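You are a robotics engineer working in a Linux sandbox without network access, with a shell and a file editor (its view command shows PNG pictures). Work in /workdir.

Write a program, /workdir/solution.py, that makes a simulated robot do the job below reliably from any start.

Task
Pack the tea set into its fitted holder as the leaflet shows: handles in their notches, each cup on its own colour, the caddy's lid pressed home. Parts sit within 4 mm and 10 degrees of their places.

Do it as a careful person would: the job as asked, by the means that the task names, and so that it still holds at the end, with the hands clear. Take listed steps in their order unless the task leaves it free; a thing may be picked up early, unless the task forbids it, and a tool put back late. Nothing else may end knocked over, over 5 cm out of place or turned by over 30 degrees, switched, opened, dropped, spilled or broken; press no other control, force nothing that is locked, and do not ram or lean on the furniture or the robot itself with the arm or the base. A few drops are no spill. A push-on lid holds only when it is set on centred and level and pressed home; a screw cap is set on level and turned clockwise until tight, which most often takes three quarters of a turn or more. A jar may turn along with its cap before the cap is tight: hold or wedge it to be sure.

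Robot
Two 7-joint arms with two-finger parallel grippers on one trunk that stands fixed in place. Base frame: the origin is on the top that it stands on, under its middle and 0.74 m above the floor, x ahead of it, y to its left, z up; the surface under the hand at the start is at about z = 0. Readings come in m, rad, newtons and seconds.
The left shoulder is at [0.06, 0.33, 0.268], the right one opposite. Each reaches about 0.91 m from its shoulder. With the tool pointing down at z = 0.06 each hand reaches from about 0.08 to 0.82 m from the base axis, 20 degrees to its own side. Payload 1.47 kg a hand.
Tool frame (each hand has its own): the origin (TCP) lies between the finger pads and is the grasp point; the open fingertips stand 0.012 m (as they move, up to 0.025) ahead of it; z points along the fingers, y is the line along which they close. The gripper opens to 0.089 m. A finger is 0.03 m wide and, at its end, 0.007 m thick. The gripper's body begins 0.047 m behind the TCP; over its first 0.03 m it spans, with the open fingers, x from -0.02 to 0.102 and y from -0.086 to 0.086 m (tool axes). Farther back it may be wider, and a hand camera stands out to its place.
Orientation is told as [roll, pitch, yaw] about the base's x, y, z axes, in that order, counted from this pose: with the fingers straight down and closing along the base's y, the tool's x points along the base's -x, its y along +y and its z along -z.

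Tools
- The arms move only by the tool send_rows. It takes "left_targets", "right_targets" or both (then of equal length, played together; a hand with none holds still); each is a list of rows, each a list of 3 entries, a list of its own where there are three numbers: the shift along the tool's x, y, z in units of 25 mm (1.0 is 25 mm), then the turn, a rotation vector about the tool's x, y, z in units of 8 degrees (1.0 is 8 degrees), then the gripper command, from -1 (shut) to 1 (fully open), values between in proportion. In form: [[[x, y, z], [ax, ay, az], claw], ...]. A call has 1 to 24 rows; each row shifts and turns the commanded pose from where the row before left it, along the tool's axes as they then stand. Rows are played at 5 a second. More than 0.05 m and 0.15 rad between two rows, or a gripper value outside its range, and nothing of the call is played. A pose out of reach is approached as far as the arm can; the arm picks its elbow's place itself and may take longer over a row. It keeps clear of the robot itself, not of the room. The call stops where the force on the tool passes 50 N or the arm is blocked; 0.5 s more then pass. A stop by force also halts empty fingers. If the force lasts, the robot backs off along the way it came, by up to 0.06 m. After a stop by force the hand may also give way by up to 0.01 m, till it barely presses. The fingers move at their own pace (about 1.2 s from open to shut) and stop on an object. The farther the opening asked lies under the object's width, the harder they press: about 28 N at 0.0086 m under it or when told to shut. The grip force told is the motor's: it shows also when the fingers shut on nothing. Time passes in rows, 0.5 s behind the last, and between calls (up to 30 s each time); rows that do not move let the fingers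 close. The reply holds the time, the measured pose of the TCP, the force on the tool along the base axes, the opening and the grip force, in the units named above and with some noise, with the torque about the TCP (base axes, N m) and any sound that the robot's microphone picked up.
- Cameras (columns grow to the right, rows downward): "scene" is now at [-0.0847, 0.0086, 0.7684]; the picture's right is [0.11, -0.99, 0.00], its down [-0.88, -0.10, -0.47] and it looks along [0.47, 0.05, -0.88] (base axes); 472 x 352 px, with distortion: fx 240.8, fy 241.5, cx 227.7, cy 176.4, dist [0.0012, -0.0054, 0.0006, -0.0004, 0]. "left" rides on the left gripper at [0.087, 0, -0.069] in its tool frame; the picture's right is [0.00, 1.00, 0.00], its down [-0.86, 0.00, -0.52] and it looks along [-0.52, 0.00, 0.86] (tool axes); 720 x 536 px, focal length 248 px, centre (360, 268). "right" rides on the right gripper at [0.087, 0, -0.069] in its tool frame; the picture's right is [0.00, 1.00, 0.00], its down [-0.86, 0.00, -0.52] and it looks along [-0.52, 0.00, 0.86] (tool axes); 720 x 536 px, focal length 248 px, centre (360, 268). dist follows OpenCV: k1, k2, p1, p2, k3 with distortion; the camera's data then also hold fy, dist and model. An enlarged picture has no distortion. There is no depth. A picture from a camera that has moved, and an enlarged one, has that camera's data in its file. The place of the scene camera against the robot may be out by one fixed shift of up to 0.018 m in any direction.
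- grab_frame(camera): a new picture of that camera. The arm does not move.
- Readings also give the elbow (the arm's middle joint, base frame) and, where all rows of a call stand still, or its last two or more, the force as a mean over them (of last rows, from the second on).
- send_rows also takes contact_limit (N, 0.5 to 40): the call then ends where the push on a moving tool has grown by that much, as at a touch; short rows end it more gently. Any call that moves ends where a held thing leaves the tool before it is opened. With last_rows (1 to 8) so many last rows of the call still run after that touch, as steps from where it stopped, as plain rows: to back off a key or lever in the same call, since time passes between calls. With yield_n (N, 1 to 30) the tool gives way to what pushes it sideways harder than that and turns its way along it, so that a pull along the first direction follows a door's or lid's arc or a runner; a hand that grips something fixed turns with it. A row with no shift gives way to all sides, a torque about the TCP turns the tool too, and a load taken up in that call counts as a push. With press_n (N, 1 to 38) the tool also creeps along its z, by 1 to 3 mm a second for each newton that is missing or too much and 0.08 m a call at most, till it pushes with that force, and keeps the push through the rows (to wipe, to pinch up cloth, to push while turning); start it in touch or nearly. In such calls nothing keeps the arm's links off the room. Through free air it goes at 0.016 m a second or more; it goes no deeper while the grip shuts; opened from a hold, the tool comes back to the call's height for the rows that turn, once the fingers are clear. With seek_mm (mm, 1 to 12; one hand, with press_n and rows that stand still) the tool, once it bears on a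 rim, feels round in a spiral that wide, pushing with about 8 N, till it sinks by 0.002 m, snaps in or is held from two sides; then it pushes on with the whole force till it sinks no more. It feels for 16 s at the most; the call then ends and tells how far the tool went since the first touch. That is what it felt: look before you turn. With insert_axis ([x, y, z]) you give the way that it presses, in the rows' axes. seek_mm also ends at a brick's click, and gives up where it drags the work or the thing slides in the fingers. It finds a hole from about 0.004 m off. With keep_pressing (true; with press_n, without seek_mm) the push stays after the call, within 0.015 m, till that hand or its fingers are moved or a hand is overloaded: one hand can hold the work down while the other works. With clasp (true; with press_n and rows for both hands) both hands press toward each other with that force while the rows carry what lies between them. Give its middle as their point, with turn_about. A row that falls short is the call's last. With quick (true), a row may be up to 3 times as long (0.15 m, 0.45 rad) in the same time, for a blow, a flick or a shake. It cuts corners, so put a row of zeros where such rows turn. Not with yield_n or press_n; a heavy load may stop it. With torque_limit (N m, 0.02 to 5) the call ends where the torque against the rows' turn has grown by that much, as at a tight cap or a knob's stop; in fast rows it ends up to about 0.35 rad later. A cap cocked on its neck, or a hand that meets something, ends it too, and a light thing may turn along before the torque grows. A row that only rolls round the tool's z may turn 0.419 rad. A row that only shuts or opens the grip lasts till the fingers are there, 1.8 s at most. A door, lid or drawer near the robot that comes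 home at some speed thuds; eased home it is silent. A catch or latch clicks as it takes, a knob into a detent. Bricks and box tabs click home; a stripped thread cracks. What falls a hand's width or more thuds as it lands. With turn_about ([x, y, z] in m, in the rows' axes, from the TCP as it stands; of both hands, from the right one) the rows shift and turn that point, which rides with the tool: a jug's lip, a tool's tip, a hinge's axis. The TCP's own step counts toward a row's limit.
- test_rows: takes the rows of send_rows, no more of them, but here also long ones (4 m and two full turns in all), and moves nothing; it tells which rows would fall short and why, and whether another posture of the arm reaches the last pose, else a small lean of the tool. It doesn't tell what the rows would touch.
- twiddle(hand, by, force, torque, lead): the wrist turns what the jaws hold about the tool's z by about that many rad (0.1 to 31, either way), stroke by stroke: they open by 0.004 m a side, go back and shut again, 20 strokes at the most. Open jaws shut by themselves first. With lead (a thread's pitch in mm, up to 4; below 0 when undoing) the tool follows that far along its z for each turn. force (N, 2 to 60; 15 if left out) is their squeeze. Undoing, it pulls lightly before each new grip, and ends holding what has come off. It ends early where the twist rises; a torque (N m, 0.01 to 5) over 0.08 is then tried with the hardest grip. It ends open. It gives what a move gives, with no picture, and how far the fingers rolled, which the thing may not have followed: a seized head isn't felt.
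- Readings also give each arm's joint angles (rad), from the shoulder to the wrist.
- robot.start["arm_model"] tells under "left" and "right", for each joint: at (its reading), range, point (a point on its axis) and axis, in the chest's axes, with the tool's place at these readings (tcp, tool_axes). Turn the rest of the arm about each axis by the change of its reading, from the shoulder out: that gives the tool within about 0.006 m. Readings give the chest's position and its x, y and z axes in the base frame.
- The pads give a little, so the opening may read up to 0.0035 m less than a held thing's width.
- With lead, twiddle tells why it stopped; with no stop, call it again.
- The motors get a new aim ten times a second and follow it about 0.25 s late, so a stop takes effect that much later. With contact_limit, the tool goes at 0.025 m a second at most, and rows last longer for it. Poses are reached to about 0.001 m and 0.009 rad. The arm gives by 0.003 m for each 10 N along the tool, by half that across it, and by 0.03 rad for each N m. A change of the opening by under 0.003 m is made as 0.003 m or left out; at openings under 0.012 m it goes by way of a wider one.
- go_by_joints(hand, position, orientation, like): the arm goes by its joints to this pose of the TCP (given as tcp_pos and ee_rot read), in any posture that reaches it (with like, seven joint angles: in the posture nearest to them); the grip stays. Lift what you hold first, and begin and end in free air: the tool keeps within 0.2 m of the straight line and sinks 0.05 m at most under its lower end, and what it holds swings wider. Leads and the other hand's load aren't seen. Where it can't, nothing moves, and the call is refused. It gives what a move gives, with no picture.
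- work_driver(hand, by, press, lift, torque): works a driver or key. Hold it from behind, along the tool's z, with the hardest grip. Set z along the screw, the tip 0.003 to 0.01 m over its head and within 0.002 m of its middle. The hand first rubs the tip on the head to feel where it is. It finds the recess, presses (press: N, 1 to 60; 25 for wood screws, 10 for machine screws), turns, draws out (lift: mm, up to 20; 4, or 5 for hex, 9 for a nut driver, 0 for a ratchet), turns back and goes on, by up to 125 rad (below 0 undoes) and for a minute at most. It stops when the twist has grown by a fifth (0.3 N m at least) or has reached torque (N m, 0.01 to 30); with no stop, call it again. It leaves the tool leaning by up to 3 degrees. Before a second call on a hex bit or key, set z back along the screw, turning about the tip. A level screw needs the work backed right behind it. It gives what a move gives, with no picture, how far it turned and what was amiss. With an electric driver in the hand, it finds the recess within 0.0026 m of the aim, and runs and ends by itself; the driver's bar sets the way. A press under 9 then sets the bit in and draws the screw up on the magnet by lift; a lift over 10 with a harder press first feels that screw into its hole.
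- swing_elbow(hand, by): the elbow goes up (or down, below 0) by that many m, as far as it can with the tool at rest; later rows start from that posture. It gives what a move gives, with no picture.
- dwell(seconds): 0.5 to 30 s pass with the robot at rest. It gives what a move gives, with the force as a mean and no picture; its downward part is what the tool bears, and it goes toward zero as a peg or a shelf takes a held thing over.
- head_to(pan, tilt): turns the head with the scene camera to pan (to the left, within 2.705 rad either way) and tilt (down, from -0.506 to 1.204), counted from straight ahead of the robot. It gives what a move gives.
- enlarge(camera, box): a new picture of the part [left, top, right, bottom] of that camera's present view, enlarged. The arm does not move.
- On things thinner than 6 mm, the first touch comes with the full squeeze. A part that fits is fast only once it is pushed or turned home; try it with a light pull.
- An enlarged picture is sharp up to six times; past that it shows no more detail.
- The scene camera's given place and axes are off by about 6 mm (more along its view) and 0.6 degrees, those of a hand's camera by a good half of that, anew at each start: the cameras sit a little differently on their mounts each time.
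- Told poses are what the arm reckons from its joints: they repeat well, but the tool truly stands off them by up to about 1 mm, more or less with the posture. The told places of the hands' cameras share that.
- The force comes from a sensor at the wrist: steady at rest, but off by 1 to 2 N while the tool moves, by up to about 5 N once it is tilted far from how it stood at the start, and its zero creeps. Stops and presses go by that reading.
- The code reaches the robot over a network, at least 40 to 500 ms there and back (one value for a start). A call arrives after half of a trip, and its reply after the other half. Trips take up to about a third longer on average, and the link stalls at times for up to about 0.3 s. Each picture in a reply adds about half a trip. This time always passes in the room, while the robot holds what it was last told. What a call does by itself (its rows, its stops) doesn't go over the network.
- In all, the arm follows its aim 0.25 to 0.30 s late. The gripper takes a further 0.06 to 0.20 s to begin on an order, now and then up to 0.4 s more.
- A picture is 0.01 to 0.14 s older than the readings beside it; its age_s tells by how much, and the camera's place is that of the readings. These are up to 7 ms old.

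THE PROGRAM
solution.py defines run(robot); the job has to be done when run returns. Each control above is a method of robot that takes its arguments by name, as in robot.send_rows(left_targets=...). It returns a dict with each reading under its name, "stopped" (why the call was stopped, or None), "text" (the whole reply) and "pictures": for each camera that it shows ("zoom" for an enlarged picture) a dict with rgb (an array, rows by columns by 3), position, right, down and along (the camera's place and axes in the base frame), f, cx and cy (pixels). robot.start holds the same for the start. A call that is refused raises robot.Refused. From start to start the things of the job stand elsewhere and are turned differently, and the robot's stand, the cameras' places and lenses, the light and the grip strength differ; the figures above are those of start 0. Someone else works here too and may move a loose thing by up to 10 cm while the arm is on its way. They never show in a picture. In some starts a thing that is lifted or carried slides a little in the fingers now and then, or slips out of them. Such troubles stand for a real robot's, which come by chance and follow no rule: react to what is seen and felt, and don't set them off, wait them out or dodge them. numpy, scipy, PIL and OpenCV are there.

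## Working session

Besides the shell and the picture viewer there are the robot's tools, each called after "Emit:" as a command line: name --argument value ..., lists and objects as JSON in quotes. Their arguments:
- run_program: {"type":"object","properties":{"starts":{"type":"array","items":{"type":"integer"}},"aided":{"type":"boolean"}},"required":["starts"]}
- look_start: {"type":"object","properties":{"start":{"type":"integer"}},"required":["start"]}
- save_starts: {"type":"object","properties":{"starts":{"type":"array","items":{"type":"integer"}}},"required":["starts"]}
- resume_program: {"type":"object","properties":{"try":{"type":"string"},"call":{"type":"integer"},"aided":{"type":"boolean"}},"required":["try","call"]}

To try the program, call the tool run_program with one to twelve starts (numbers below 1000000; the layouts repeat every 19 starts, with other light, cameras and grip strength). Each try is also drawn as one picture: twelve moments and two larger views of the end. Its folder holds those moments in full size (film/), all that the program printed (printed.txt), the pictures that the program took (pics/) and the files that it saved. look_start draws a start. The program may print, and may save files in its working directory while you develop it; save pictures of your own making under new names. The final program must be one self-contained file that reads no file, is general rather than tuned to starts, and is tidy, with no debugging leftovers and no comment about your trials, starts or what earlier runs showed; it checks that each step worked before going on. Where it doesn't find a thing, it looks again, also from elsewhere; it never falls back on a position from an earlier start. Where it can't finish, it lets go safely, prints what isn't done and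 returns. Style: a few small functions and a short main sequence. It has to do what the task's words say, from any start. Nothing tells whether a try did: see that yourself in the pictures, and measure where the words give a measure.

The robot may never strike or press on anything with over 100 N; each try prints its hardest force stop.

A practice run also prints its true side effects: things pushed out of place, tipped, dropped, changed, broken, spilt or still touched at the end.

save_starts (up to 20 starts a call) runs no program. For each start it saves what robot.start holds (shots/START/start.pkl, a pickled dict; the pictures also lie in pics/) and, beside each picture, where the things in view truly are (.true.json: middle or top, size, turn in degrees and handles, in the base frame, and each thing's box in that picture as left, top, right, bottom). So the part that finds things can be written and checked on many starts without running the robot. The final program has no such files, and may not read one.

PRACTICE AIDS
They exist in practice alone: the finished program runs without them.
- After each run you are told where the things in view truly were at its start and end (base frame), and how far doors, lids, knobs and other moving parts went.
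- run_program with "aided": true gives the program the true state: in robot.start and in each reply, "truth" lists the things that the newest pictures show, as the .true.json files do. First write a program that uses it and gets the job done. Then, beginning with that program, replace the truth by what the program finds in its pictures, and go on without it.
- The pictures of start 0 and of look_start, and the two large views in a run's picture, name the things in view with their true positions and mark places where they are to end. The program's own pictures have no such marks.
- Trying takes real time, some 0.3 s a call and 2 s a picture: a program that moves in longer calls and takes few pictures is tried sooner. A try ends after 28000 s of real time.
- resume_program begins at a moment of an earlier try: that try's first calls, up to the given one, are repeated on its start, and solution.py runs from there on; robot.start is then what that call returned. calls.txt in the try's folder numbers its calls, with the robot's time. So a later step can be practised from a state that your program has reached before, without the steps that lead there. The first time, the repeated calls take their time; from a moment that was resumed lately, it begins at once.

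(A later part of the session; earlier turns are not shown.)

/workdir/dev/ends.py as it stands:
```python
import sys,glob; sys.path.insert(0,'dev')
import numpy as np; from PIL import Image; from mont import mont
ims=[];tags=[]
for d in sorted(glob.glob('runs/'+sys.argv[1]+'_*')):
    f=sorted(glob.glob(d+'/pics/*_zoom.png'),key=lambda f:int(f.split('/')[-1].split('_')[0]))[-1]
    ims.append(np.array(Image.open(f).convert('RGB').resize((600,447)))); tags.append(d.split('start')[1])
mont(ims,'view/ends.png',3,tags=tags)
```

View /workdir/view/p.png

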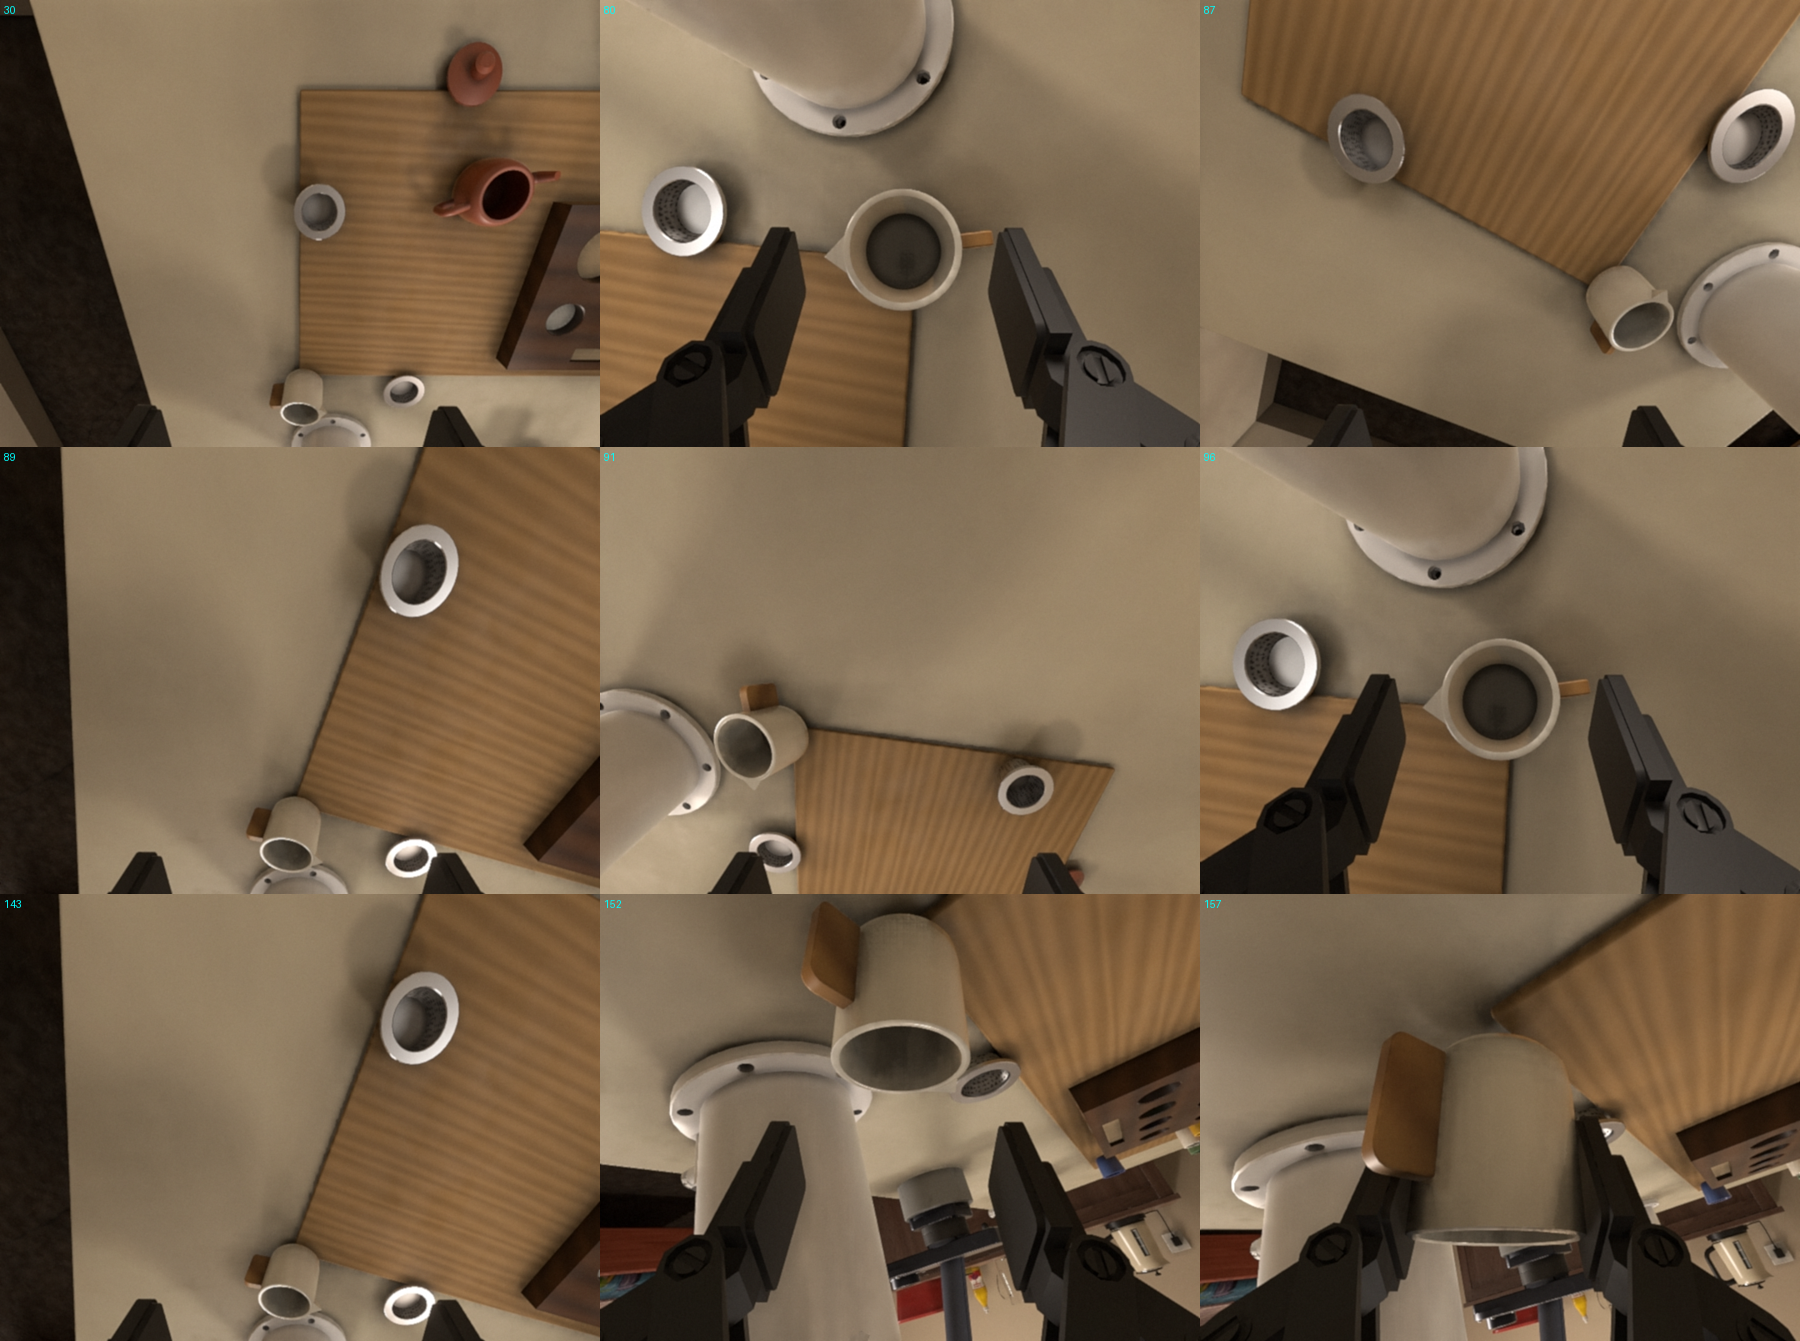

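```bash
cd /workdir && md5sum solution.py dev/final_C.py && wc -l solution.py && ls
```

```text
81ac641ece77c6d80bfb36d58031e431  solution.py
81ac641ece77c6d80bfb36d58031e431  dev/final_C.py
1175 solution.py
H
L
build.sh
dev
pics
runs
shots
solution.py
src
src_A
src_B
src_C
src_bak_025
src_old
start0
view
```

Emit:
run_program --starts '[1035,1036,1037,1038,1039]'

```text
start 1035: the program ran to its end; ended at 674 s after 331 calls; force stops 0; side effects: none; picture: runs/039_start1035/film.png
truly, at the start (base frame, m): clay teapot middle [0.425, 0.301, 0.032], turned 110.0 degrees; deep infuser middle [0.335, 0.349, 0.024], turned -66.0 degrees; clay teapot lid middle [0.487, 0.475, 0.02], turned -56.0 degrees; white pitcher middle [0.25, 0.282, 0.035], turned -102.0 degrees; shallow sieve middle [0.185, 0.401, 0.012], turned 63.0 degrees; small white cup middle [0.185, -0.143, 0.022], turned -58.0 degrees; small green cup middle [0.513, -0.264, 0.022], turned -29.0 degrees; small blue cup middle [0.213, -0.222, 0.024], turned -65.0 degrees; small yellow cup middle [0.35, -0.13, 0.024], turned -90.0 degrees; red tea caddy middle [0.446, -0.108, 0.034], turned 23.0 degrees; bamboo tongs middle [0.467, -0.006, 0.014], turned 64.0 degrees; gold caddy lid middle [0.339, -0.249, 0.014], turned -179.0 degrees; fitted tea holder middle [0.32, 0.08, 0.02], turned -90.0 degrees; tea board middle [0.35, 0.08, 0.003], turned -90.0 degrees; tea set leaflet middle [0.627, 0.077, 0.133], turned -91.0 degrees
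truly, at the end (base frame, m): clay teapot middle [0.368, 0.161, 0.046], turned -90.0 degrees; deep infuser middle [0.368, 0.161, 0.058], turned -157.0 degrees; clay teapot lid middle [0.368, 0.162, 0.082], turned -131.0 degrees; white pitcher middle [0.368, 0.053, 0.049], turned -90.0 degrees; shallow sieve middle [0.368, 0.06, 0.073], turned -24.0 degrees; small white cup middle [0.294, 0.176, 0.038], turned -30.0 degrees; small green cup middle [0.293, 0.112, 0.038], turned 71.0 degrees; small blue cup middle [0.294, 0.049, 0.038], turned -35.0 degrees; small yellow cup middle [0.294, -0.015, 0.038], turned -1.0 degrees; red tea caddy middle [0.369, -0.022, 0.048], turned 38.0 degrees; bamboo tongs middle [0.247, 0.08, 0.036], turned -90.0 degrees; gold caddy lid middle [0.369, -0.022, 0.072], turned -105.0 degrees
truly, parts that move: television wall switch turns from -8 (shut) to 8 (open) degrees: 8 at the start, 8 to 8 on the way, 8 at the end
The tea set is packed.

start 1036: the program ran to its end; ended at 662 s after 313 calls; force stops 0; side effects: none; picture: runs/039_start1036/film.png
truly, at the start (base frame, m): clay teapot middle [0.425, 0.151, 0.032], turned 110.0 degrees; deep infuser middle [0.261, 0.339, 0.022], turned 51.0 degrees; clay teapot lid middle [0.239, 0.171, 0.02], turned 24.0 degrees; white pitcher middle [0.438, 0.277, 0.035], turned -32.0 degrees; shallow sieve middle [0.174, 0.297, 0.009], turned 129.0 degrees; small white cup middle [0.354, -0.345, 0.024], turned -177.0 degrees; small green cup middle [0.402, -0.445, 0.024], turned 171.0 degrees; small blue cup middle [0.301, -0.427, 0.024], turned 126.0 degrees; small yellow cup middle [0.461, -0.211, 0.024], turned -141.0 degrees; red tea caddy middle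 [0.445, -0.28, 0.034], turned -90.0 degrees; bamboo tongs middle [0.495, 0.014, 0.014], turned 83.0 degrees; gold caddy lid middle [0.292, -0.274, 0.014], turned -53.0 degrees; fitted tea holder middle [0.32, -0.07, 0.02], turned -90.0 degrees; tea board middle [0.35, -0.07, 0.003], turned -90.0 degrees; tea set leaflet middle [0.624, -0.015, 0.133], turned -90.0 degrees
truly, at the end (base frame, m): clay teapot middle [0.369, 0.011, 0.046], turned -90.0 degrees; deep infuser middle [0.368, 0.012, 0.058], turned -96.0 degrees; clay teapot lid middle [0.369, 0.012, 0.082], turned 39.0 degrees; white pitcher middle [0.369, -0.097, 0.049], turned -90.0 degrees; shallow sieve middle [0.369, -0.092, 0.073], turned 116.0 degrees; small white cup middle [0.294, 0.026, 0.038], turned -164.0 degrees; small green cup middle [0.294, -0.037, 0.038], turned -115.0 degrees; small blue cup middle [0.295, -0.102, 0.038], turned 141.0 degrees; small yellow cup middle [0.295, -0.165, 0.038], turned -172.0 degrees; red tea caddy middle [0.369, -0.172, 0.048], turned -61.0 degrees; bamboo tongs middle [0.247, -0.07, 0.036], turned -90.0 degrees; gold caddy lid middle [0.369, -0.172, 0.072], turned -23.0 degrees
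The tea set is packed.

start 1037: the program ran to its end; ended at 666 s after 320 calls; force stops 0; side effects: none; picture: runs/039_start1037/film.png
truly, at the start (base frame, m): clay teapot middle [0.425, 0.301, 0.032], turned 110.0 degrees; deep infuser middle [0.486, 0.462, 0.024], turned 139.0 degrees; clay teapot lid middle [0.372, 0.471, 0.02], turned -48.0 degrees; white pitcher middle [0.287, 0.305, 0.035], turned -144.0 degrees; shallow sieve middle [0.188, 0.355, 0.013], turned -178.0 degrees; small white cup middle [0.187, -0.116, 0.022], turned -52.0 degrees; small green cup middle [0.377, -0.23, 0.024], turned -98.0 degrees; small blue cup middle [0.249, -0.268, 0.024], turned 37.0 degrees; small yellow cup middle [0.35, -0.13, 0.024], turned -90.0 degrees; red tea caddy middle [0.466, -0.108, 0.034], turned -172.0 degrees; bamboo tongs middle [0.446, 0.131, 0.014], turned -82.0 degrees; gold caddy lid middle [0.454, -0.277, 0.014], turned 3.0 degrees; fitted tea holder middle [0.32, 0.08, 0.02], turned -90.0 degrees; tea board middle [0.35, 0.08, 0.003], turned -90.0 degrees; tea set leaflet middle [0.626, 0.066, 0.133], turned -90.0 degrees
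truly, at the end (base frame, m): clay teapot middle [0.369, 0.16, 0.046], turned -90.0 degrees; deep infuser middle [0.369, 0.161, 0.058], turned 35.0 degrees; clay teapot lid middle [0.368, 0.162, 0.082], turned -63.0 degrees; white pitcher middle [0.367, 0.054, 0.049], turned -89.0 degrees; shallow sieve middle [0.366, 0.061, 0.073], turned 119.0 degrees; small white cup middle [0.294, 0.176, 0.038], turned -20.0 degrees; small green cup middle [0.295, 0.112, 0.038], turned -9.0 degrees; small blue cup middle [0.294, 0.048, 0.038], turned 97.0 degrees; small yellow cup middle [0.294, -0.015, 0.038], turned -15.0 degrees; red tea caddy middle [0.369, -0.022, 0.048], turned -142.0 degrees; bamboo tongs middle [0.247, 0.079, 0.036], turned -90.0 degrees; gold caddy lid middle [0.368, -0.022, 0.073], turned 93.0 degrees
truly, parts that move: television wall switch turns from -8 (shut) to 8 (open) degrees: 8 at the start, 8 to 8 on the way, 8 at the end
The tea set is packed.

start 1038: the program ran to its end; ended at 778 s after 327 calls; force stops 0; side effects: none; picture: runs/039_start1038/film.png
truly, at the start (base frame, m): clay teapot middle [0.425, 0.301, 0.032], turned 110.0 degrees; deep infuser middle [0.39, 0.439, 0.024], turned -68.0 degrees; clay teapot lid middle [0.309, 0.487, 0.018], turned -146.0 degrees; white pitcher middle [0.26, 0.315, 0.035], turned -101.0 degrees; shallow sieve middle [0.166, 0.451, 0.009], turned -158.0 degrees; small white cup middle [0.333, -0.319, 0.024], turned -146.0 degrees; small green cup middle [0.206, -0.107, 0.024], turned -76.0 degrees; small blue cup middle [0.257, -0.196, 0.024], turned 93.0 degrees; small yellow cup middle [0.362, -0.1, 0.024], turned -75.0 degrees; red tea caddy middle [0.479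, -0.119, 0.034], turned -54.0 degrees; bamboo tongs middle [0.452, -0.001, 0.014], turned 106.0 degrees; gold caddy lid middle [0.493, -0.205, 0.014], turned 83.0 degrees; fitted tea holder middle [0.32, 0.08, 0.02], turned -90.0 degrees; tea board middle [0.35, 0.08, 0.003], turned -90.0 degrees; tea set leaflet middle [0.628, 0.075, 0.133], turned -91.0 degrees
truly, at the end (base frame, m): clay teapot middle [0.367, 0.16, 0.046], turned -90.0 degrees; deep infuser middle [0.368, 0.161, 0.058], turned -133.0 degrees; clay teapot lid middle [0.367, 0.162, 0.082], turned 97.0 degrees; white pitcher middle [0.369, 0.053, 0.049], turned -90.0 degrees; shallow sieve middle [0.368, 0.058, 0.073], turned 49.0 degrees; small white cup middle [0.295, 0.177, 0.038], turned -101.0 degrees; small green cup middle [0.295, 0.113, 0.038], turned -76.0 degrees; small blue cup middle [0.295, 0.048, 0.038], turned 122.0 degrees; small yellow cup middle [0.294, -0.015, 0.038], turned -13.0 degrees; red tea caddy middle [0.369, -0.023, 0.048], turned -40.0 degrees; bamboo tongs middle [0.247, 0.081, 0.036], turned -90.0 degrees; gold caddy lid middle [0.369, -0.023, 0.072], turned 128.0 degrees
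sieve: the grip missed it
The tea set is packed.

start 1039: the program ran to its end; ended at 711 s after 322 calls; force stops 0; side effects: none; picture: runs/039_start1039/film.png
truly, at the start (base frame, m): clay teapot middle [0.475, 0.162, 0.032], turned -92.0 degrees; deep infuser middle [0.372, 0.325, 0.024], turned 78.0 degrees; clay teapot lid middle [0.25, 0.391, 0.017], turned 71.0 degrees; white pitcher middle [0.287, 0.22, 0.035], turned 75.0 degrees; shallow sieve middle [0.18, 0.241, 0.012], turned 26.0 degrees; small white cup middle [0.472, -0.385, 0.024], turned 95.0 degrees; small green cup middle [0.215, -0.258, 0.024], turned 26.0 degrees; small blue cup middle [0.182, -0.327, 0.021], turned -104.0 degrees; small yellow cup middle [0.33, -0.204, 0.024], turned -46.0 degrees; red tea caddy middle [0.472, -0.197, 0.034], turned 102.0 degrees; bamboo tongs middle [0.472, -0.05, 0.014], turned -124.0 degrees; gold caddy lid middle [0.374, -0.288, 0.014], turned -111.0 degrees; tea set leaflet middle [0.625, -0.02, 0.133], turned -90.0 degrees; fitted tea holder middle [0.32, -0.02, 0.02], turned -90.0 degrees; tea board middle [0.35, -0.02, 0.003], turned -90.0 degrees
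truly, at the end (base frame, m): clay teapot middle [0.369, 0.061, 0.046], turned -90.0 degrees; deep infuser middle [0.369, 0.062, 0.058], turned 33.0 degrees; clay teapot lid middle [0.369, 0.062, 0.082], turned -62.0 degrees; white pitcher middle [0.369, -0.047, 0.049], turned -90.0 degrees; shallow sieve middle [0.369, -0.041, 0.073], turned -23.0 degrees; small white cup middle [0.295, 0.077, 0.038], turned 95.0 degrees; small green cup middle [0.295, 0.013, 0.038], turned 26.0 degrees; small blue cup middle [0.294, -0.051, 0.038], turned 28.0 degrees; small yellow cup middle [0.294, -0.116, 0.038], turned -166.0 degrees; red tea caddy middle [0.369, -0.122, 0.048], turned 133.0 degrees; bamboo tongs middle [0.247, -0.02, 0.036], turned -90.0 degrees; gold caddy lid middle [0.369, -0.122, 0.072], turned -51.0 degrees
The tea set is packed.
```

```bash
cd /workdir && python dev/ends.py 039 && for s in 1035 1036 1037 1038 1039; do echo $s; grep -n -i "click\|thud\|knock" runs/039_start$s/calls.txt | cut -c1-260 | head -8; done; ls runs/039_start1037
```

```text
1035
1036
1037
1038
1039
calls.txt
film
film.png
pics
printed.txt
solution.py
```

View /workdir/view/ends.png

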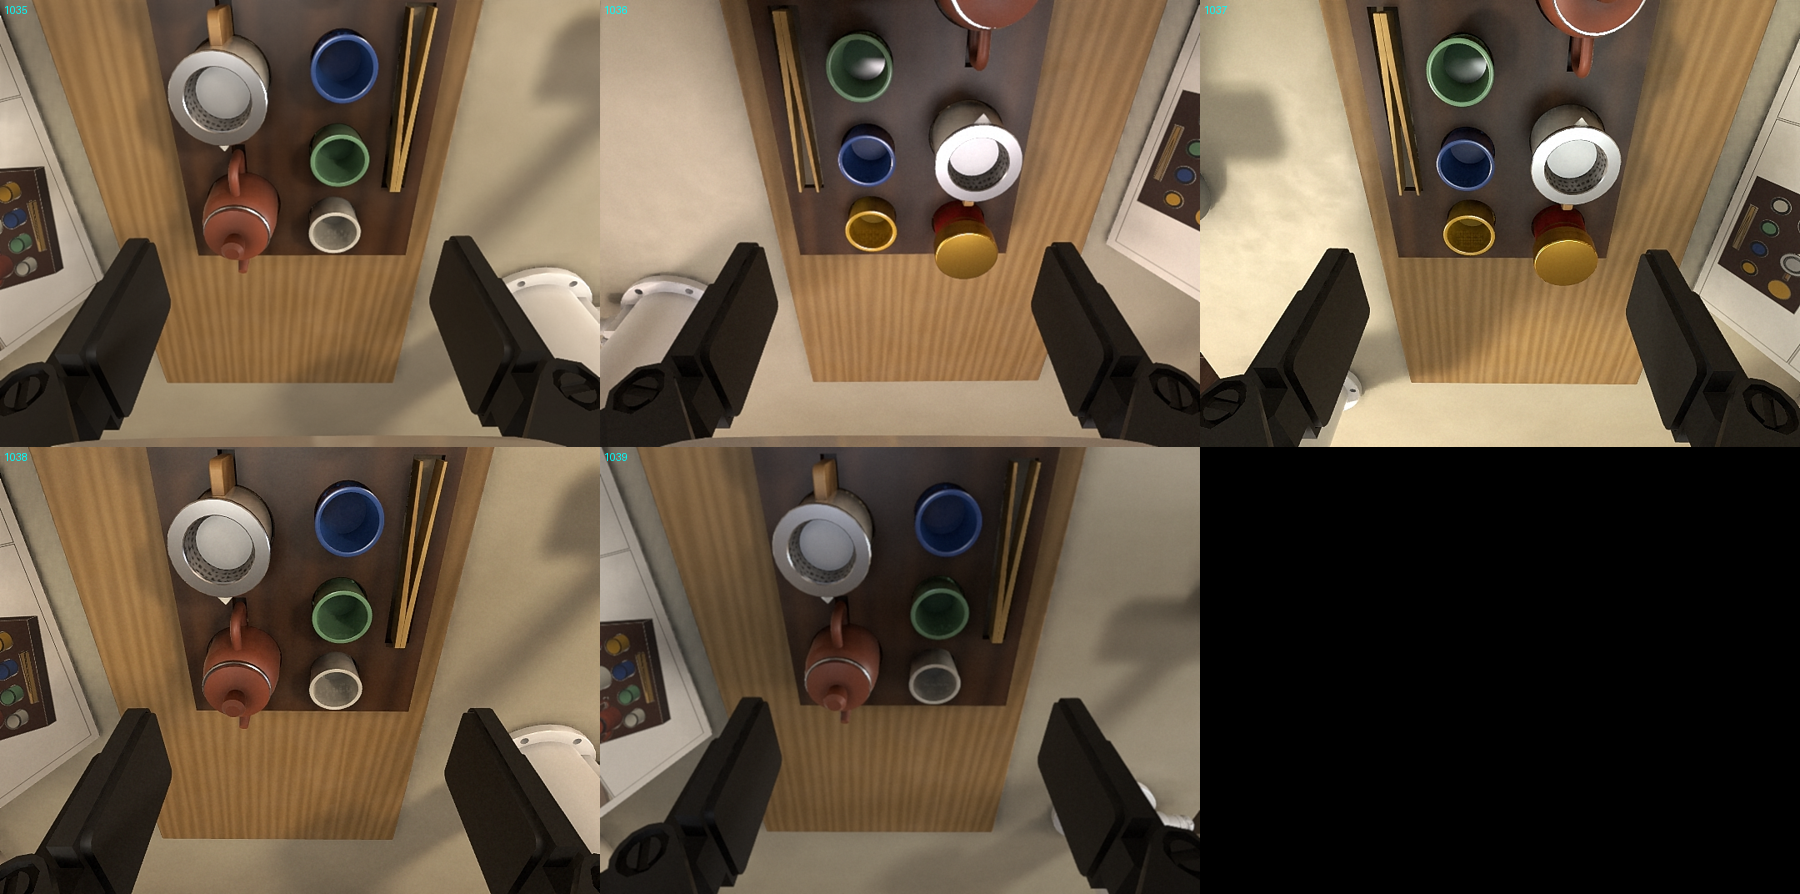

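```bash
cd /workdir && sed -n 1,420p solution.py
```

```text
"""Pack the tea set into its fitted holder.

The hand cameras find the things by matching their outlines to the edges in the pictures. Each part is then
gripped where fingers and arm have room, measured again in the hand and lowered into its seat, in the leaflet's
order. Lengths are in metres, except in the tables of shapes, which are in millimetres.
"""
from contextlib import suppress
from copy import copy
from dataclasses import dataclass, replace
from functools import cached_property, partial
from itertools import cycle

import cv2
import numpy as np
from numpy.linalg import inv, norm
from scipy.ndimage import maximum_filter1d
from scipy.optimize import linear_sum_assignment
from scipy.spatial import ConvexHull
from scipy.spatial.transform import Rotation

MM, DEG = 0.001, np.pi / 180
TABLE_TOP, BOARD_TOP, HOLDER_TOP = 0, 6 * MM, 34 * MM
TOPPLED = 30 * DEG


# ---------------------------------------------------------------- poses

def frame(position=(0, 0, 0), roll=0, pitch=0, yaw=0):
    pose = np.eye(4)
    pose[:3, :3] = Rotation.from_euler('xyz', [roll, pitch, yaw]).as_matrix()
    pose[:3, 3] = position
    return pose


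def apply(pose, points):
    return points @ pose[:3, :3].T + pose[:3, 3]


def raised(pose, height):
    return frame((0, 0, height)) @ pose


def nudged(pose, step, pivot=(0, 0, 0)):
    """The pose shifted by step[:3] and turned by the rotation vector step[3:] about a point of its own."""
    moved = np.eye(4)
    moved[:3, :3] = Rotation.from_rotvec(step[3:]).as_matrix() @ pose[:3, :3]
    moved[:3, 3] = apply(pose, pivot) + step[:3] - moved[:3, :3] @ pivot
    return moved


def turn_of(pose):
    return Rotation.from_matrix(pose[:3, :3]).as_rotvec()


def tilt_of(pose):
    return np.arccos(np.clip(pose[2, 2], -1, 1))


def apart(a, b):
    return norm(a[:3, 3] - b[:3, 3])


def unit(vectors):
    return vectors / norm(vectors, axis=-1, keepdims=True)


def circle(count):
    return np.arange(count) * 2 * np.pi / count


# ---------------------------------------------------------------- shapes

def ring(radius, z, x=0, y=0, count=48):
    return np.c_[x + radius * np.cos(circle(count)), y + radius * np.sin(circle(count)), np.full(count, z)] * MM


def lathe(*profile):
    """A round solid whose profile is given as radius and z."""
    return np.vstack([ring(radius, z) for radius, z in profile])


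def polygon(corners, z):
    return np.array([(x, y, z) for x, y in corners]) * MM


def rectangle(x0, x1, y0, y1, z):
    return polygon([(x0, y0), (x1, y0), (x1, y1), (x0, y1)], z)


def block(x0, x1, y0, y1, z0, z1):
    return np.vstack([rectangle(x0, x1, y0, y1, z0), rectangle(x0, x1, y0, y1, z1)])


def tube(*knots):
    """Solids along a bent line through the knots, each given as x, z and radius."""
    ball = np.vstack([ring(np.cos(b), np.sin(b), count=12) for b in np.linspace(-1.3, 1.3, 7)])
    balls = [ball * radius + np.array([x, 0, z]) * MM for x, z, radius in knots]
    return [np.vstack(pair) for pair in zip(balls, balls[1:])]


@dataclass(eq=False)
class Shape:
    """Convex solids and rims, with the origin in the middle of the foot and any handle toward +x."""
    solids: list
    rims: list
    round_to: float = np.inf    # the radius within which it looks the same however it is turned

    @property
    def keyed(self):
        return self.round_to < np.inf

    def beyond_round(self, pose, points):
        return norm(apply(inv(pose), points)[:, :2], axis=1) > self.round_to * MM

    def lowest(self, pose):
        return apply(pose, np.vstack(self.solids))[:, 2].min()

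    @cached_property
    def faces(self):
        return [np.unique(ConvexHull(solid).equations.round(6), axis=0) for solid in self.solids]

    @cached_property
    def surface(self):
        points = []
        for solid in self.solids:
            for a, b, c in solid[ConvexHull(solid).simplices]:
                count = int(max(norm(b - a), norm(c - b), norm(a - c)) / (4 * MM)) + 1
                u, v = np.array(np.triu_indices(count + 1))[..., None] / count
                points.append(u * a + (v - u) * b + (1 - v) * c)
        points = np.vstack(points)
        return points[np.unique(np.round(points / (3 * MM)), axis=0, return_index=True)[1]]

    @cached_property
    def middle(self):
        return self.surface.mean(0)


POT_WELL, PITCHER_WELL, CADDY_WELL = (47.9, 81.4), (47.9, -22), (47.9, -103)
CUP_WELLS = [(-26, y) for y in (96, 32, -32, -96)]
HOLDER = Shape([block(-95, 95, -140, 140, -28, 0)],
               [rectangle(-95, 95, -140, 140, 0), rectangle(-83, -64, -66.9, 66.9, 0),
                ring(29.7, 0, *POT_WELL), ring(27.9, 0, *PITCHER_WELL), ring(22.8, 0, *CADDY_WELL),
                *(ring(20.5, 0, *well) for well in CUP_WELLS)], 0)
LEAFLET = Shape([apply(frame(pitch=-62 * DEG), block(0, 298, -210, 210, 0, 2))], [], 0)
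TEAPOT = Shape([lathe((23.6, 0), (27.4, 4), (28.4, 12), (28.6, 24), (28.4, 36), (25.9, 46), (24, 51)),
                *tube((-30, 24.2, 5.5), (-38.8, 31, 5.3), (-44.3, 43, 4.2)),
                *tube(*[(x, z, 3.36) for x, z in [(27, 40.5), (41.2, 42.3), (46.4, 38.9), (48.2, 33), (48.2, 20),
                                                  (45.7, 13), (40, 10.1), (27, 9.4)]])],
               [ring(20, 51.6)], 30)
PITCHER = Shape([lathe((21.2, 0), (25.2, 5), (26.2, 25), (26.1, 58)),
                 np.vstack([block(24, 43.5, -3.3, 3.3, 13, 41), block(24, 38, -3.3, 3.3, 7.5, 46.2)]),
                 np.array([(-24, 8.8, 58), (-24, -8.8, 58), (-34.1, 0, 58), (-25, 0, 42)]) * MM],
                [ring(26.1, 58), ring(23, 58), polygon([(-24.5, 8.4), (-34.1, 0), (-24.5, -8.4)], 58)], 27)
INFUSER = Shape([lathe((24.1, 31.6), (24.1, 34.9)), lathe((16.4, 0), (18.3, 31))], [ring(24.1, 34.9), ring(16.7, 34.5)])
SIEVE = Shape([lathe((27.7, 13.7), (27.7, 16.7)), lathe((18, 0), (20, 13))], [ring(27.7, 16.7), ring(19.2, 16.4)])
POT_LID = Shape([lathe((23, 7.2), (23, 9.3)), lathe((6.8, 14), (7.8, 24.9), (5.1, 28)), lathe((14, 0), (15, 7.2))],
                [ring(23, 9.3), ring(7.8, 24.9), ring(5.1, 28)])
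CADDY = Shape([lathe((20.7, 0), (20.7, 56))], [ring(20.7, 56), ring(19.9, 56)])
CADDY_LID = Shape([lathe((23.8, 0), (23.7, 14), (23.1, 15.2))], [ring(23.7, 14), ring(23.1, 15.2)])
CUP = Shape([lathe((14.1, 0), (17.6, 3.8), (20.5, 35.8))], [ring(20.5, 35.8), ring(17.7, 35.8)])
TONG_ARMS = [[(-65, 0), (-65, 3.8 * s), (65, 7.9 * s), (65, 6.1 * s), (-40.6, 0)] for s in (1, -1)]
TONGS = Shape([np.vstack([polygon(arm, 0), polygon(arm, 14.4)]) for arm in TONG_ARMS],
              [polygon(arm, 14.4) for arm in TONG_ARMS], 0)

# Tints: the logarithms of red, green and blue, less their mean and less the board's tint.
CLAY = ((0.25, -0.12, -0.13), (0.1, -0.12, 0.02))
RED_AND_TEA = ((0.66, -0.33, -0.33), (0.45, -0.31, -0.14), (-0.19, 0.04, 0.14))
STEEL, WHITE = ((-0.2, -0.04, 0.24),), ((-0.19, -0.02, 0.21),)
GOLD, BAMBOO = ((0.23, 0.19, -0.42),), ((0.05, 0.04, -0.09),)
CUP_TINTS = {'white': WHITE, 'green': ((-0.36, 0.13, 0.23),), 'blue': ((-0.42, -0.1, 0.52), (-0.8, -0.09, 0.89)),
             'yellow': ((0.21, 0.16, -0.38), (0.5, 0.38, -0.88))}


@dataclass
class Hold:
    """Where the jaws take a part."""
    width: float            # between the finger pads
    height: float           # of the grip over the foot
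    depth: float = 5        # of the fingertips past the grip
    spare: float = 13       # by which the jaws open wider on the way there


@dataclass(eq=False)
class Part:
    name: str
    shape: Shape
    tints: tuple
    usual: Hold
    sunk: float             # of the foot under the top of what it sits in
    gap: float = 0          # over the seat at release, where the fingertips would meet the seat's rim
    well: tuple = (0, 0)    # the seat's place on the holder
    base: 'Part' = None     # the part that it sits in, if not the holder
    brim: Hold = None       # where to take it once it has toppled, if not at the usual place
    pose: np.ndarray = None
    packed: bool = False
    attempts: int = 0
    leans: tuple = ()       # of the grips that were tried on it

    @property
    def toppled(self):
        return tilt_of(self.pose) > TOPPLED

    @property
    def hold(self):
        return replace(self.brim or self.usual, depth=5, spare=24) if self.toppled else self.usual


def tea_set():
    """The parts, in the leaflet's order."""
    teapot = Part('teapot', TEAPOT, CLAY, Hold(57, 30, 10), 14, well=POT_WELL)
    pitcher = Part('pitcher', PITCHER, WHITE, Hold(52.4, 42, 14), 14, well=PITCHER_WELL)
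    infuser = Part('infuser', INFUSER, STEEL, Hold(48.2, 33.2, 4.5), 31.6, gap=3, base=teapot)
    sieve = Part('sieve', SIEVE, STEEL, Hold(55.4, 15.2, 4.5), 13.7, gap=2, base=pitcher)
    pot_lid = Part('teapot lid', POT_LID, CLAY, Hold(15.8, 24.5, 7), 7, base=infuser, brim=Hold(46, 8.3))
    caddy = Part('caddy', CADDY, RED_AND_TEA, Hold(41.4, 44, 14), 14, well=CADDY_WELL)
    caddy_lid = Part('caddy lid', CADDY_LID, GOLD, Hold(47.4, 11.5, 5), 9.5, base=caddy)
    cups = [Part(colour + ' cup', CUP, tints, Hold(40.6, 34, 12), 14) for colour, tints in CUP_TINTS.items()]
    tongs = Part('tongs', TONGS, BAMBOO, Hold(12.6, 12.5, 4.5), 5.5, well=(-73.5, 0))
    return [teapot, pitcher, infuser, sieve, pot_lid, caddy, caddy_lid, *cups, tongs]


# ---------------------------------------------------------------- seeing

SEEN = 0.3      # the least score of a thing that is there


def camera_pose(picture):
    pose = frame(picture['position'])
    pose[:3, :3] = Rotation.from_matrix(np.c_[picture['right'], picture['down'], picture['along']]).as_matrix()
    return pose


class View:
    """A hand camera's picture. Blinds are solids that hide what lies behind them."""

    def __init__(self, picture, hand, blinds=()):
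        self.hand = hand
        self.told = camera_pose(picture)
        focal = picture['f']
        self.lens = np.array([[focal, 0, picture['cx'] - 0.5, 0], [0, focal, picture['cy'] - 0.5, 0], [0, 0, 1, 0]])
        rgb = np.asarray(picture['rgb'], np.float32) / 255
        logs = np.log(cv2.GaussianBlur(rgb, (0, 0), 1.5) + 0.02)
        self.image, self.tint = cv2.GaussianBlur(np.sqrt(rgb), (0, 0), 0.8), logs - logs.mean(2, keepdims=True)
        self.clear = np.pad(np.ones(np.array(rgb.shape[:2]) - 8, np.float32), 4)
        self.floor, self.grains, self.likenesses = -1, {}, {}
        self.hide(blinds)

    @property
    def camera(self):
        return self.told @ self.hand.mount

    def hide(self, blinds):
        for solid in blinds:
            if apply(inv(self.camera), solid)[:, 2].min() > 0.005:
                hull = cv2.convexHull(self.pixels(solid)).astype(np.int32)
                cv2.fillConvexPoly(self.clear, hull, 0)
                cv2.polylines(self.clear, [hull], True, 0, 5)

    def without(self, blinds=(), floor=-1):
        """The same view with more hidden: what lies behind the blinds or lower than the floor."""
        view = copy(self)
        view.clear, view.floor, view.grains = self.clear.copy(), floor, {}
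        view.hide(blinds)
        return view

    def without_lines(self):
        """The same view with its long straight edges hidden, which no round part has."""
        edges, view = np.uint8(norm(self.grain(1.2)[..., :2], axis=2) > 0.6), self.without()
        lines = cv2.HoughLinesP(edges, 1, DEG / 4, 100, minLineLength=130, maxLineGap=1)
        if lines is not None:
            cv2.polylines(view.clear, lines.reshape(-1, 2, 2), False, 0, 7)
        return view

    def pixels(self, points):
        flat = np.asarray(points, np.float32).reshape(-1, 1, 3)
        return cv2.perspectiveTransform(flat, self.lens @ inv(self.camera)).reshape(*points.shape[:-1], 2)

    def sample(self, layer, points):
        """The layer's values at a two-dimensional array of points; zero outside the picture."""
        return cv2.remap(layer, self.pixels(points), None, cv2.INTER_LINEAR)

    def sees(self, points):
        return (self.sample(self.clear, points[None])[0] > 0.99) & (points[:, 2] > self.floor)

    def grain(self, blur):
        """For each pixel: how clearly an edge runs there, as cosine and sine of twice its angle, and if it is seen."""
        if blur not in self.grains:
            dx, dy = (cv2.Sobel(self.image, cv2.CV_32F, *order) / 4 for order in ((1, 0), (0, 1)))
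            xx, yy, xy = (dx * dx).sum(2), (dy * dy).sum(2), (dx * dy).sum(2)
            grain = cv2.GaussianBlur(np.dstack([yy - xx, -2 * xy]) / (xx + yy + 0.04 ** 2)[..., None], (0, 0), blur)
            self.grains[blur] = np.dstack([grain, np.ones_like(xx)]) * self.clear[..., None]
        return self.grains[blur]

    def likeness(self, tints):
        """For each pixel, from 0 to 1: how much it looks like one of the tints."""
        if tints not in self.likenesses:
            seen = self.tint - self.hand.board_tint
            near = [norm(seen - tint, axis=2) / (0.07 + 0.17 * norm(tint)) for tint in tints]
            self.likenesses = {tints: np.float32(1 / (1 + np.min(near, axis=0) ** 4))}
        return self.likenesses[tints]


def gather(views, layer_of, points):
    """The values of each view's layer at those of the points that it sees."""
    return np.concatenate([view.sample(layer_of(view), points[None])[0][view.sees(points)] for view in views])


def along(loop, step):
    """Evenly spaced points on a closed line, and its direction at them."""
    sides = np.roll(loop, -1, 0) - loop
    ends = np.r_[0, np.cumsum(norm(sides, axis=1))]
    places = np.arange(step / 2, ends[-1], step)
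    side = np.searchsorted(ends, places) - 1
    directions = sides[side] / np.diff(ends)[side, None]
    return loop[side] + directions * (places - ends[side])[:, None], directions


def outline(shape, pose, view, step=2 * MM):
    """Points and directions of the edges that the shape shows in the view: its rims and its silhouettes."""
    loops = [solid[cv2.convexHull(view.pixels(apply(pose, solid)), returnPoints=False)[:, 0]] for solid in shape.solids]
    points, directions = (np.vstack(column) for column in zip(*(along(loop, step) for loop in shape.rims + loops)))
    eye, shown = apply(inv(pose), view.camera[:3, 3]), np.ones(len(points), bool)
    for loop, faces in zip(loops, shape.faces):
        front = faces[faces[:, :3] @ eye + faces[:, 3] > 0]
        sides = np.cross(loop - eye, np.roll(loop, -1, 0) - eye)
        shown &= (points @ front[:, :3].T + front[:, 3] > -0.6 * MM).any(1) | ((points - eye) @ sides.T < 0).any(1)
    return apply(pose, points[shown]), directions[shown] @ pose[:3, :3].T


def support(view, points, directions, shifts, blur=1.2):
    """For each shift of an outline: how well its points lie on edges that run its way, and how many are seen."""
    run = view.pixels(points + MM * directions) - view.pixels(points)
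    angle = 2 * np.arctan2(run[:, 1], run[:, 0])
    shifted = np.tile(np.float32(shifts), len(points)) + np.float32(points).ravel()
    grain = view.sample(view.grain(blur), shifted.reshape(len(shifts), -1, 3))
    return grain[..., 0] @ np.cos(angle) + grain[..., 1] @ np.sin(angle), grain[..., 2].sum(1)


def evidence(shape, pose, views, keys_only=False):
    """The support for the outline, or for its handle and spout alone, and the number of points seen."""
    total = np.zeros(2)
    for view in views:
        points, directions = outline(shape, pose, view)
        seen = view.sees(points) & (shape.beyond_round(pose, points) if keys_only else True)
        if seen.any():
            total += np.ravel(support(view, points[seen], directions[seen], np.zeros((1, 3))))
    return total


def edge_offsets(shape, pose, view, reach):
    """The outline's visible points, their normals, how far along these an edge lies, and how sure that is."""
    points, directions = outline(shape, pose, view)
    seen = view.sees(points)
    points, directions = points[seen], directions[seen]
    normals = unit(np.cross(points - view.camera[:3, 3], directions))
    if not seen.any():
        return points, normals, np.zeros(0), np.zeros(0)
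    step = apart(pose, view.camera) / view.lens[0, 0] / 2
    reach = max(reach, 2 * step)
    count = int(3 * reach / step) + 3
    places = np.arange(-count, count + 1) * step
    across = points[:, None] + places[:, None] * normals[:, None]
    profile = sum(view.sample(view.image, across + shift * MM * directions[:, None]) for shift in (-0.6, 0, 0.6)) / 3
    slope = norm(profile[:, 2:] - profile[:, :-2], axis=2)
    before, here, after = slope[:, :-2], slope[:, 1:-1], slope[:, 2:]
    peak = (here > after) & (here >= before)
    offsets = places[2:-2] + peak * step * (after - before) / np.maximum(4 * here - 2 * after - 2 * before, 1e-9)
    weights = peak * here ** 2 / (here ** 2 + 0.025 ** 2) * np.exp(-0.5 * (offsets / reach) ** 2)
    total = weights.sum(1)
    return points, normals, (weights * offsets).sum(1) / (total + 1e-9), total / (total + 0.15)


def least_step(rows, trust, gone):
    """The step that best meets the rows of slopes, offsets and weights, where trust holds back what has gone so far."""
    slopes, offsets, weights = map(np.concatenate, zip(*rows))
    weighted = slopes.T * weights
    return np.linalg.solve(weighted @ slopes + np.diag(trust), weighted @ offsets - trust * gone)


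# How much a fit trusts the pose that it starts from: in x, y, z, and in the turns about them.
FREE = np.array([0.1, 0.1, 0.1, 1e-4, 1e-4, 1e-4])
STANDING = np.array([0.1, 0.1, 100, 1e-4, 1e-4, 1e-4])
HELD = np.array([5, 5, 5, 1e-3, 1e-3, 1e-3])
UPRIGHT = np.array([0.1, 0.1, 0.1, 1e9, 1e9, 1e-4])
LEVEL = np.array([0.1, 0.1, 1e9, 1e9, 1e9, 1e-4])
MOUNT = np.array([0.3, 0.3, 0.3, 0.1, 0.1, 0.1])
REACHES = np.array([4, 4, 3, 2.5, 2, 1.5, 1.5, 1, 1, 0.7, 0.5, 0.4, 0.4]) * MM
WIDELY, NEARBY, CLOSELY = REACHES, REACHES[3:], REACHES[7:]


def fit(shape, pose, views, trust=FREE, reaches=NEARBY):
    """Draw the pose onto the edges in the views. Gives the pose and the share of its outline that lies on edges."""
    gone = np.zeros(6)
    for reach in reaches:
        rows = []
        for view in views:
            points, normals, offsets, weights = edge_offsets(shape, pose, view, reach)
            levers, axis = np.cross(points - pose[:3, 3], normals), pose[:3, 2]
            levers -= np.outer(levers @ axis * ~shape.beyond_round(pose, points), axis)
            rows.append((np.c_[normals, levers], offsets, weights))
        step = least_step(rows, trust, gone)
        pose, gone = nudged(pose, step), gone + step
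    hits, seen = evidence(shape, pose, views)
    return pose, hits / (seen + 10)


def by_score(found):
    return found[1]


def tea_on_top(pose, views):
    """The caddy's outline is the same both ways up, so its ends are told apart by colour: the bottom is red."""
    def red_on_top(trial):
        top = apply(trial, ring(10, 56))
        facing = [view for view in views if unit(view.camera[:3, 3] - top[0]) @ trial[:3, 2] > 0.2]
        return gather(facing, lambda view: view.tint - view.hand.board_tint, top).sum(0) @ (1, -1, 0) if facing else 0

    return min(pose, pose @ frame((0, 0, 56 * MM), roll=np.pi), key=red_on_top)
```

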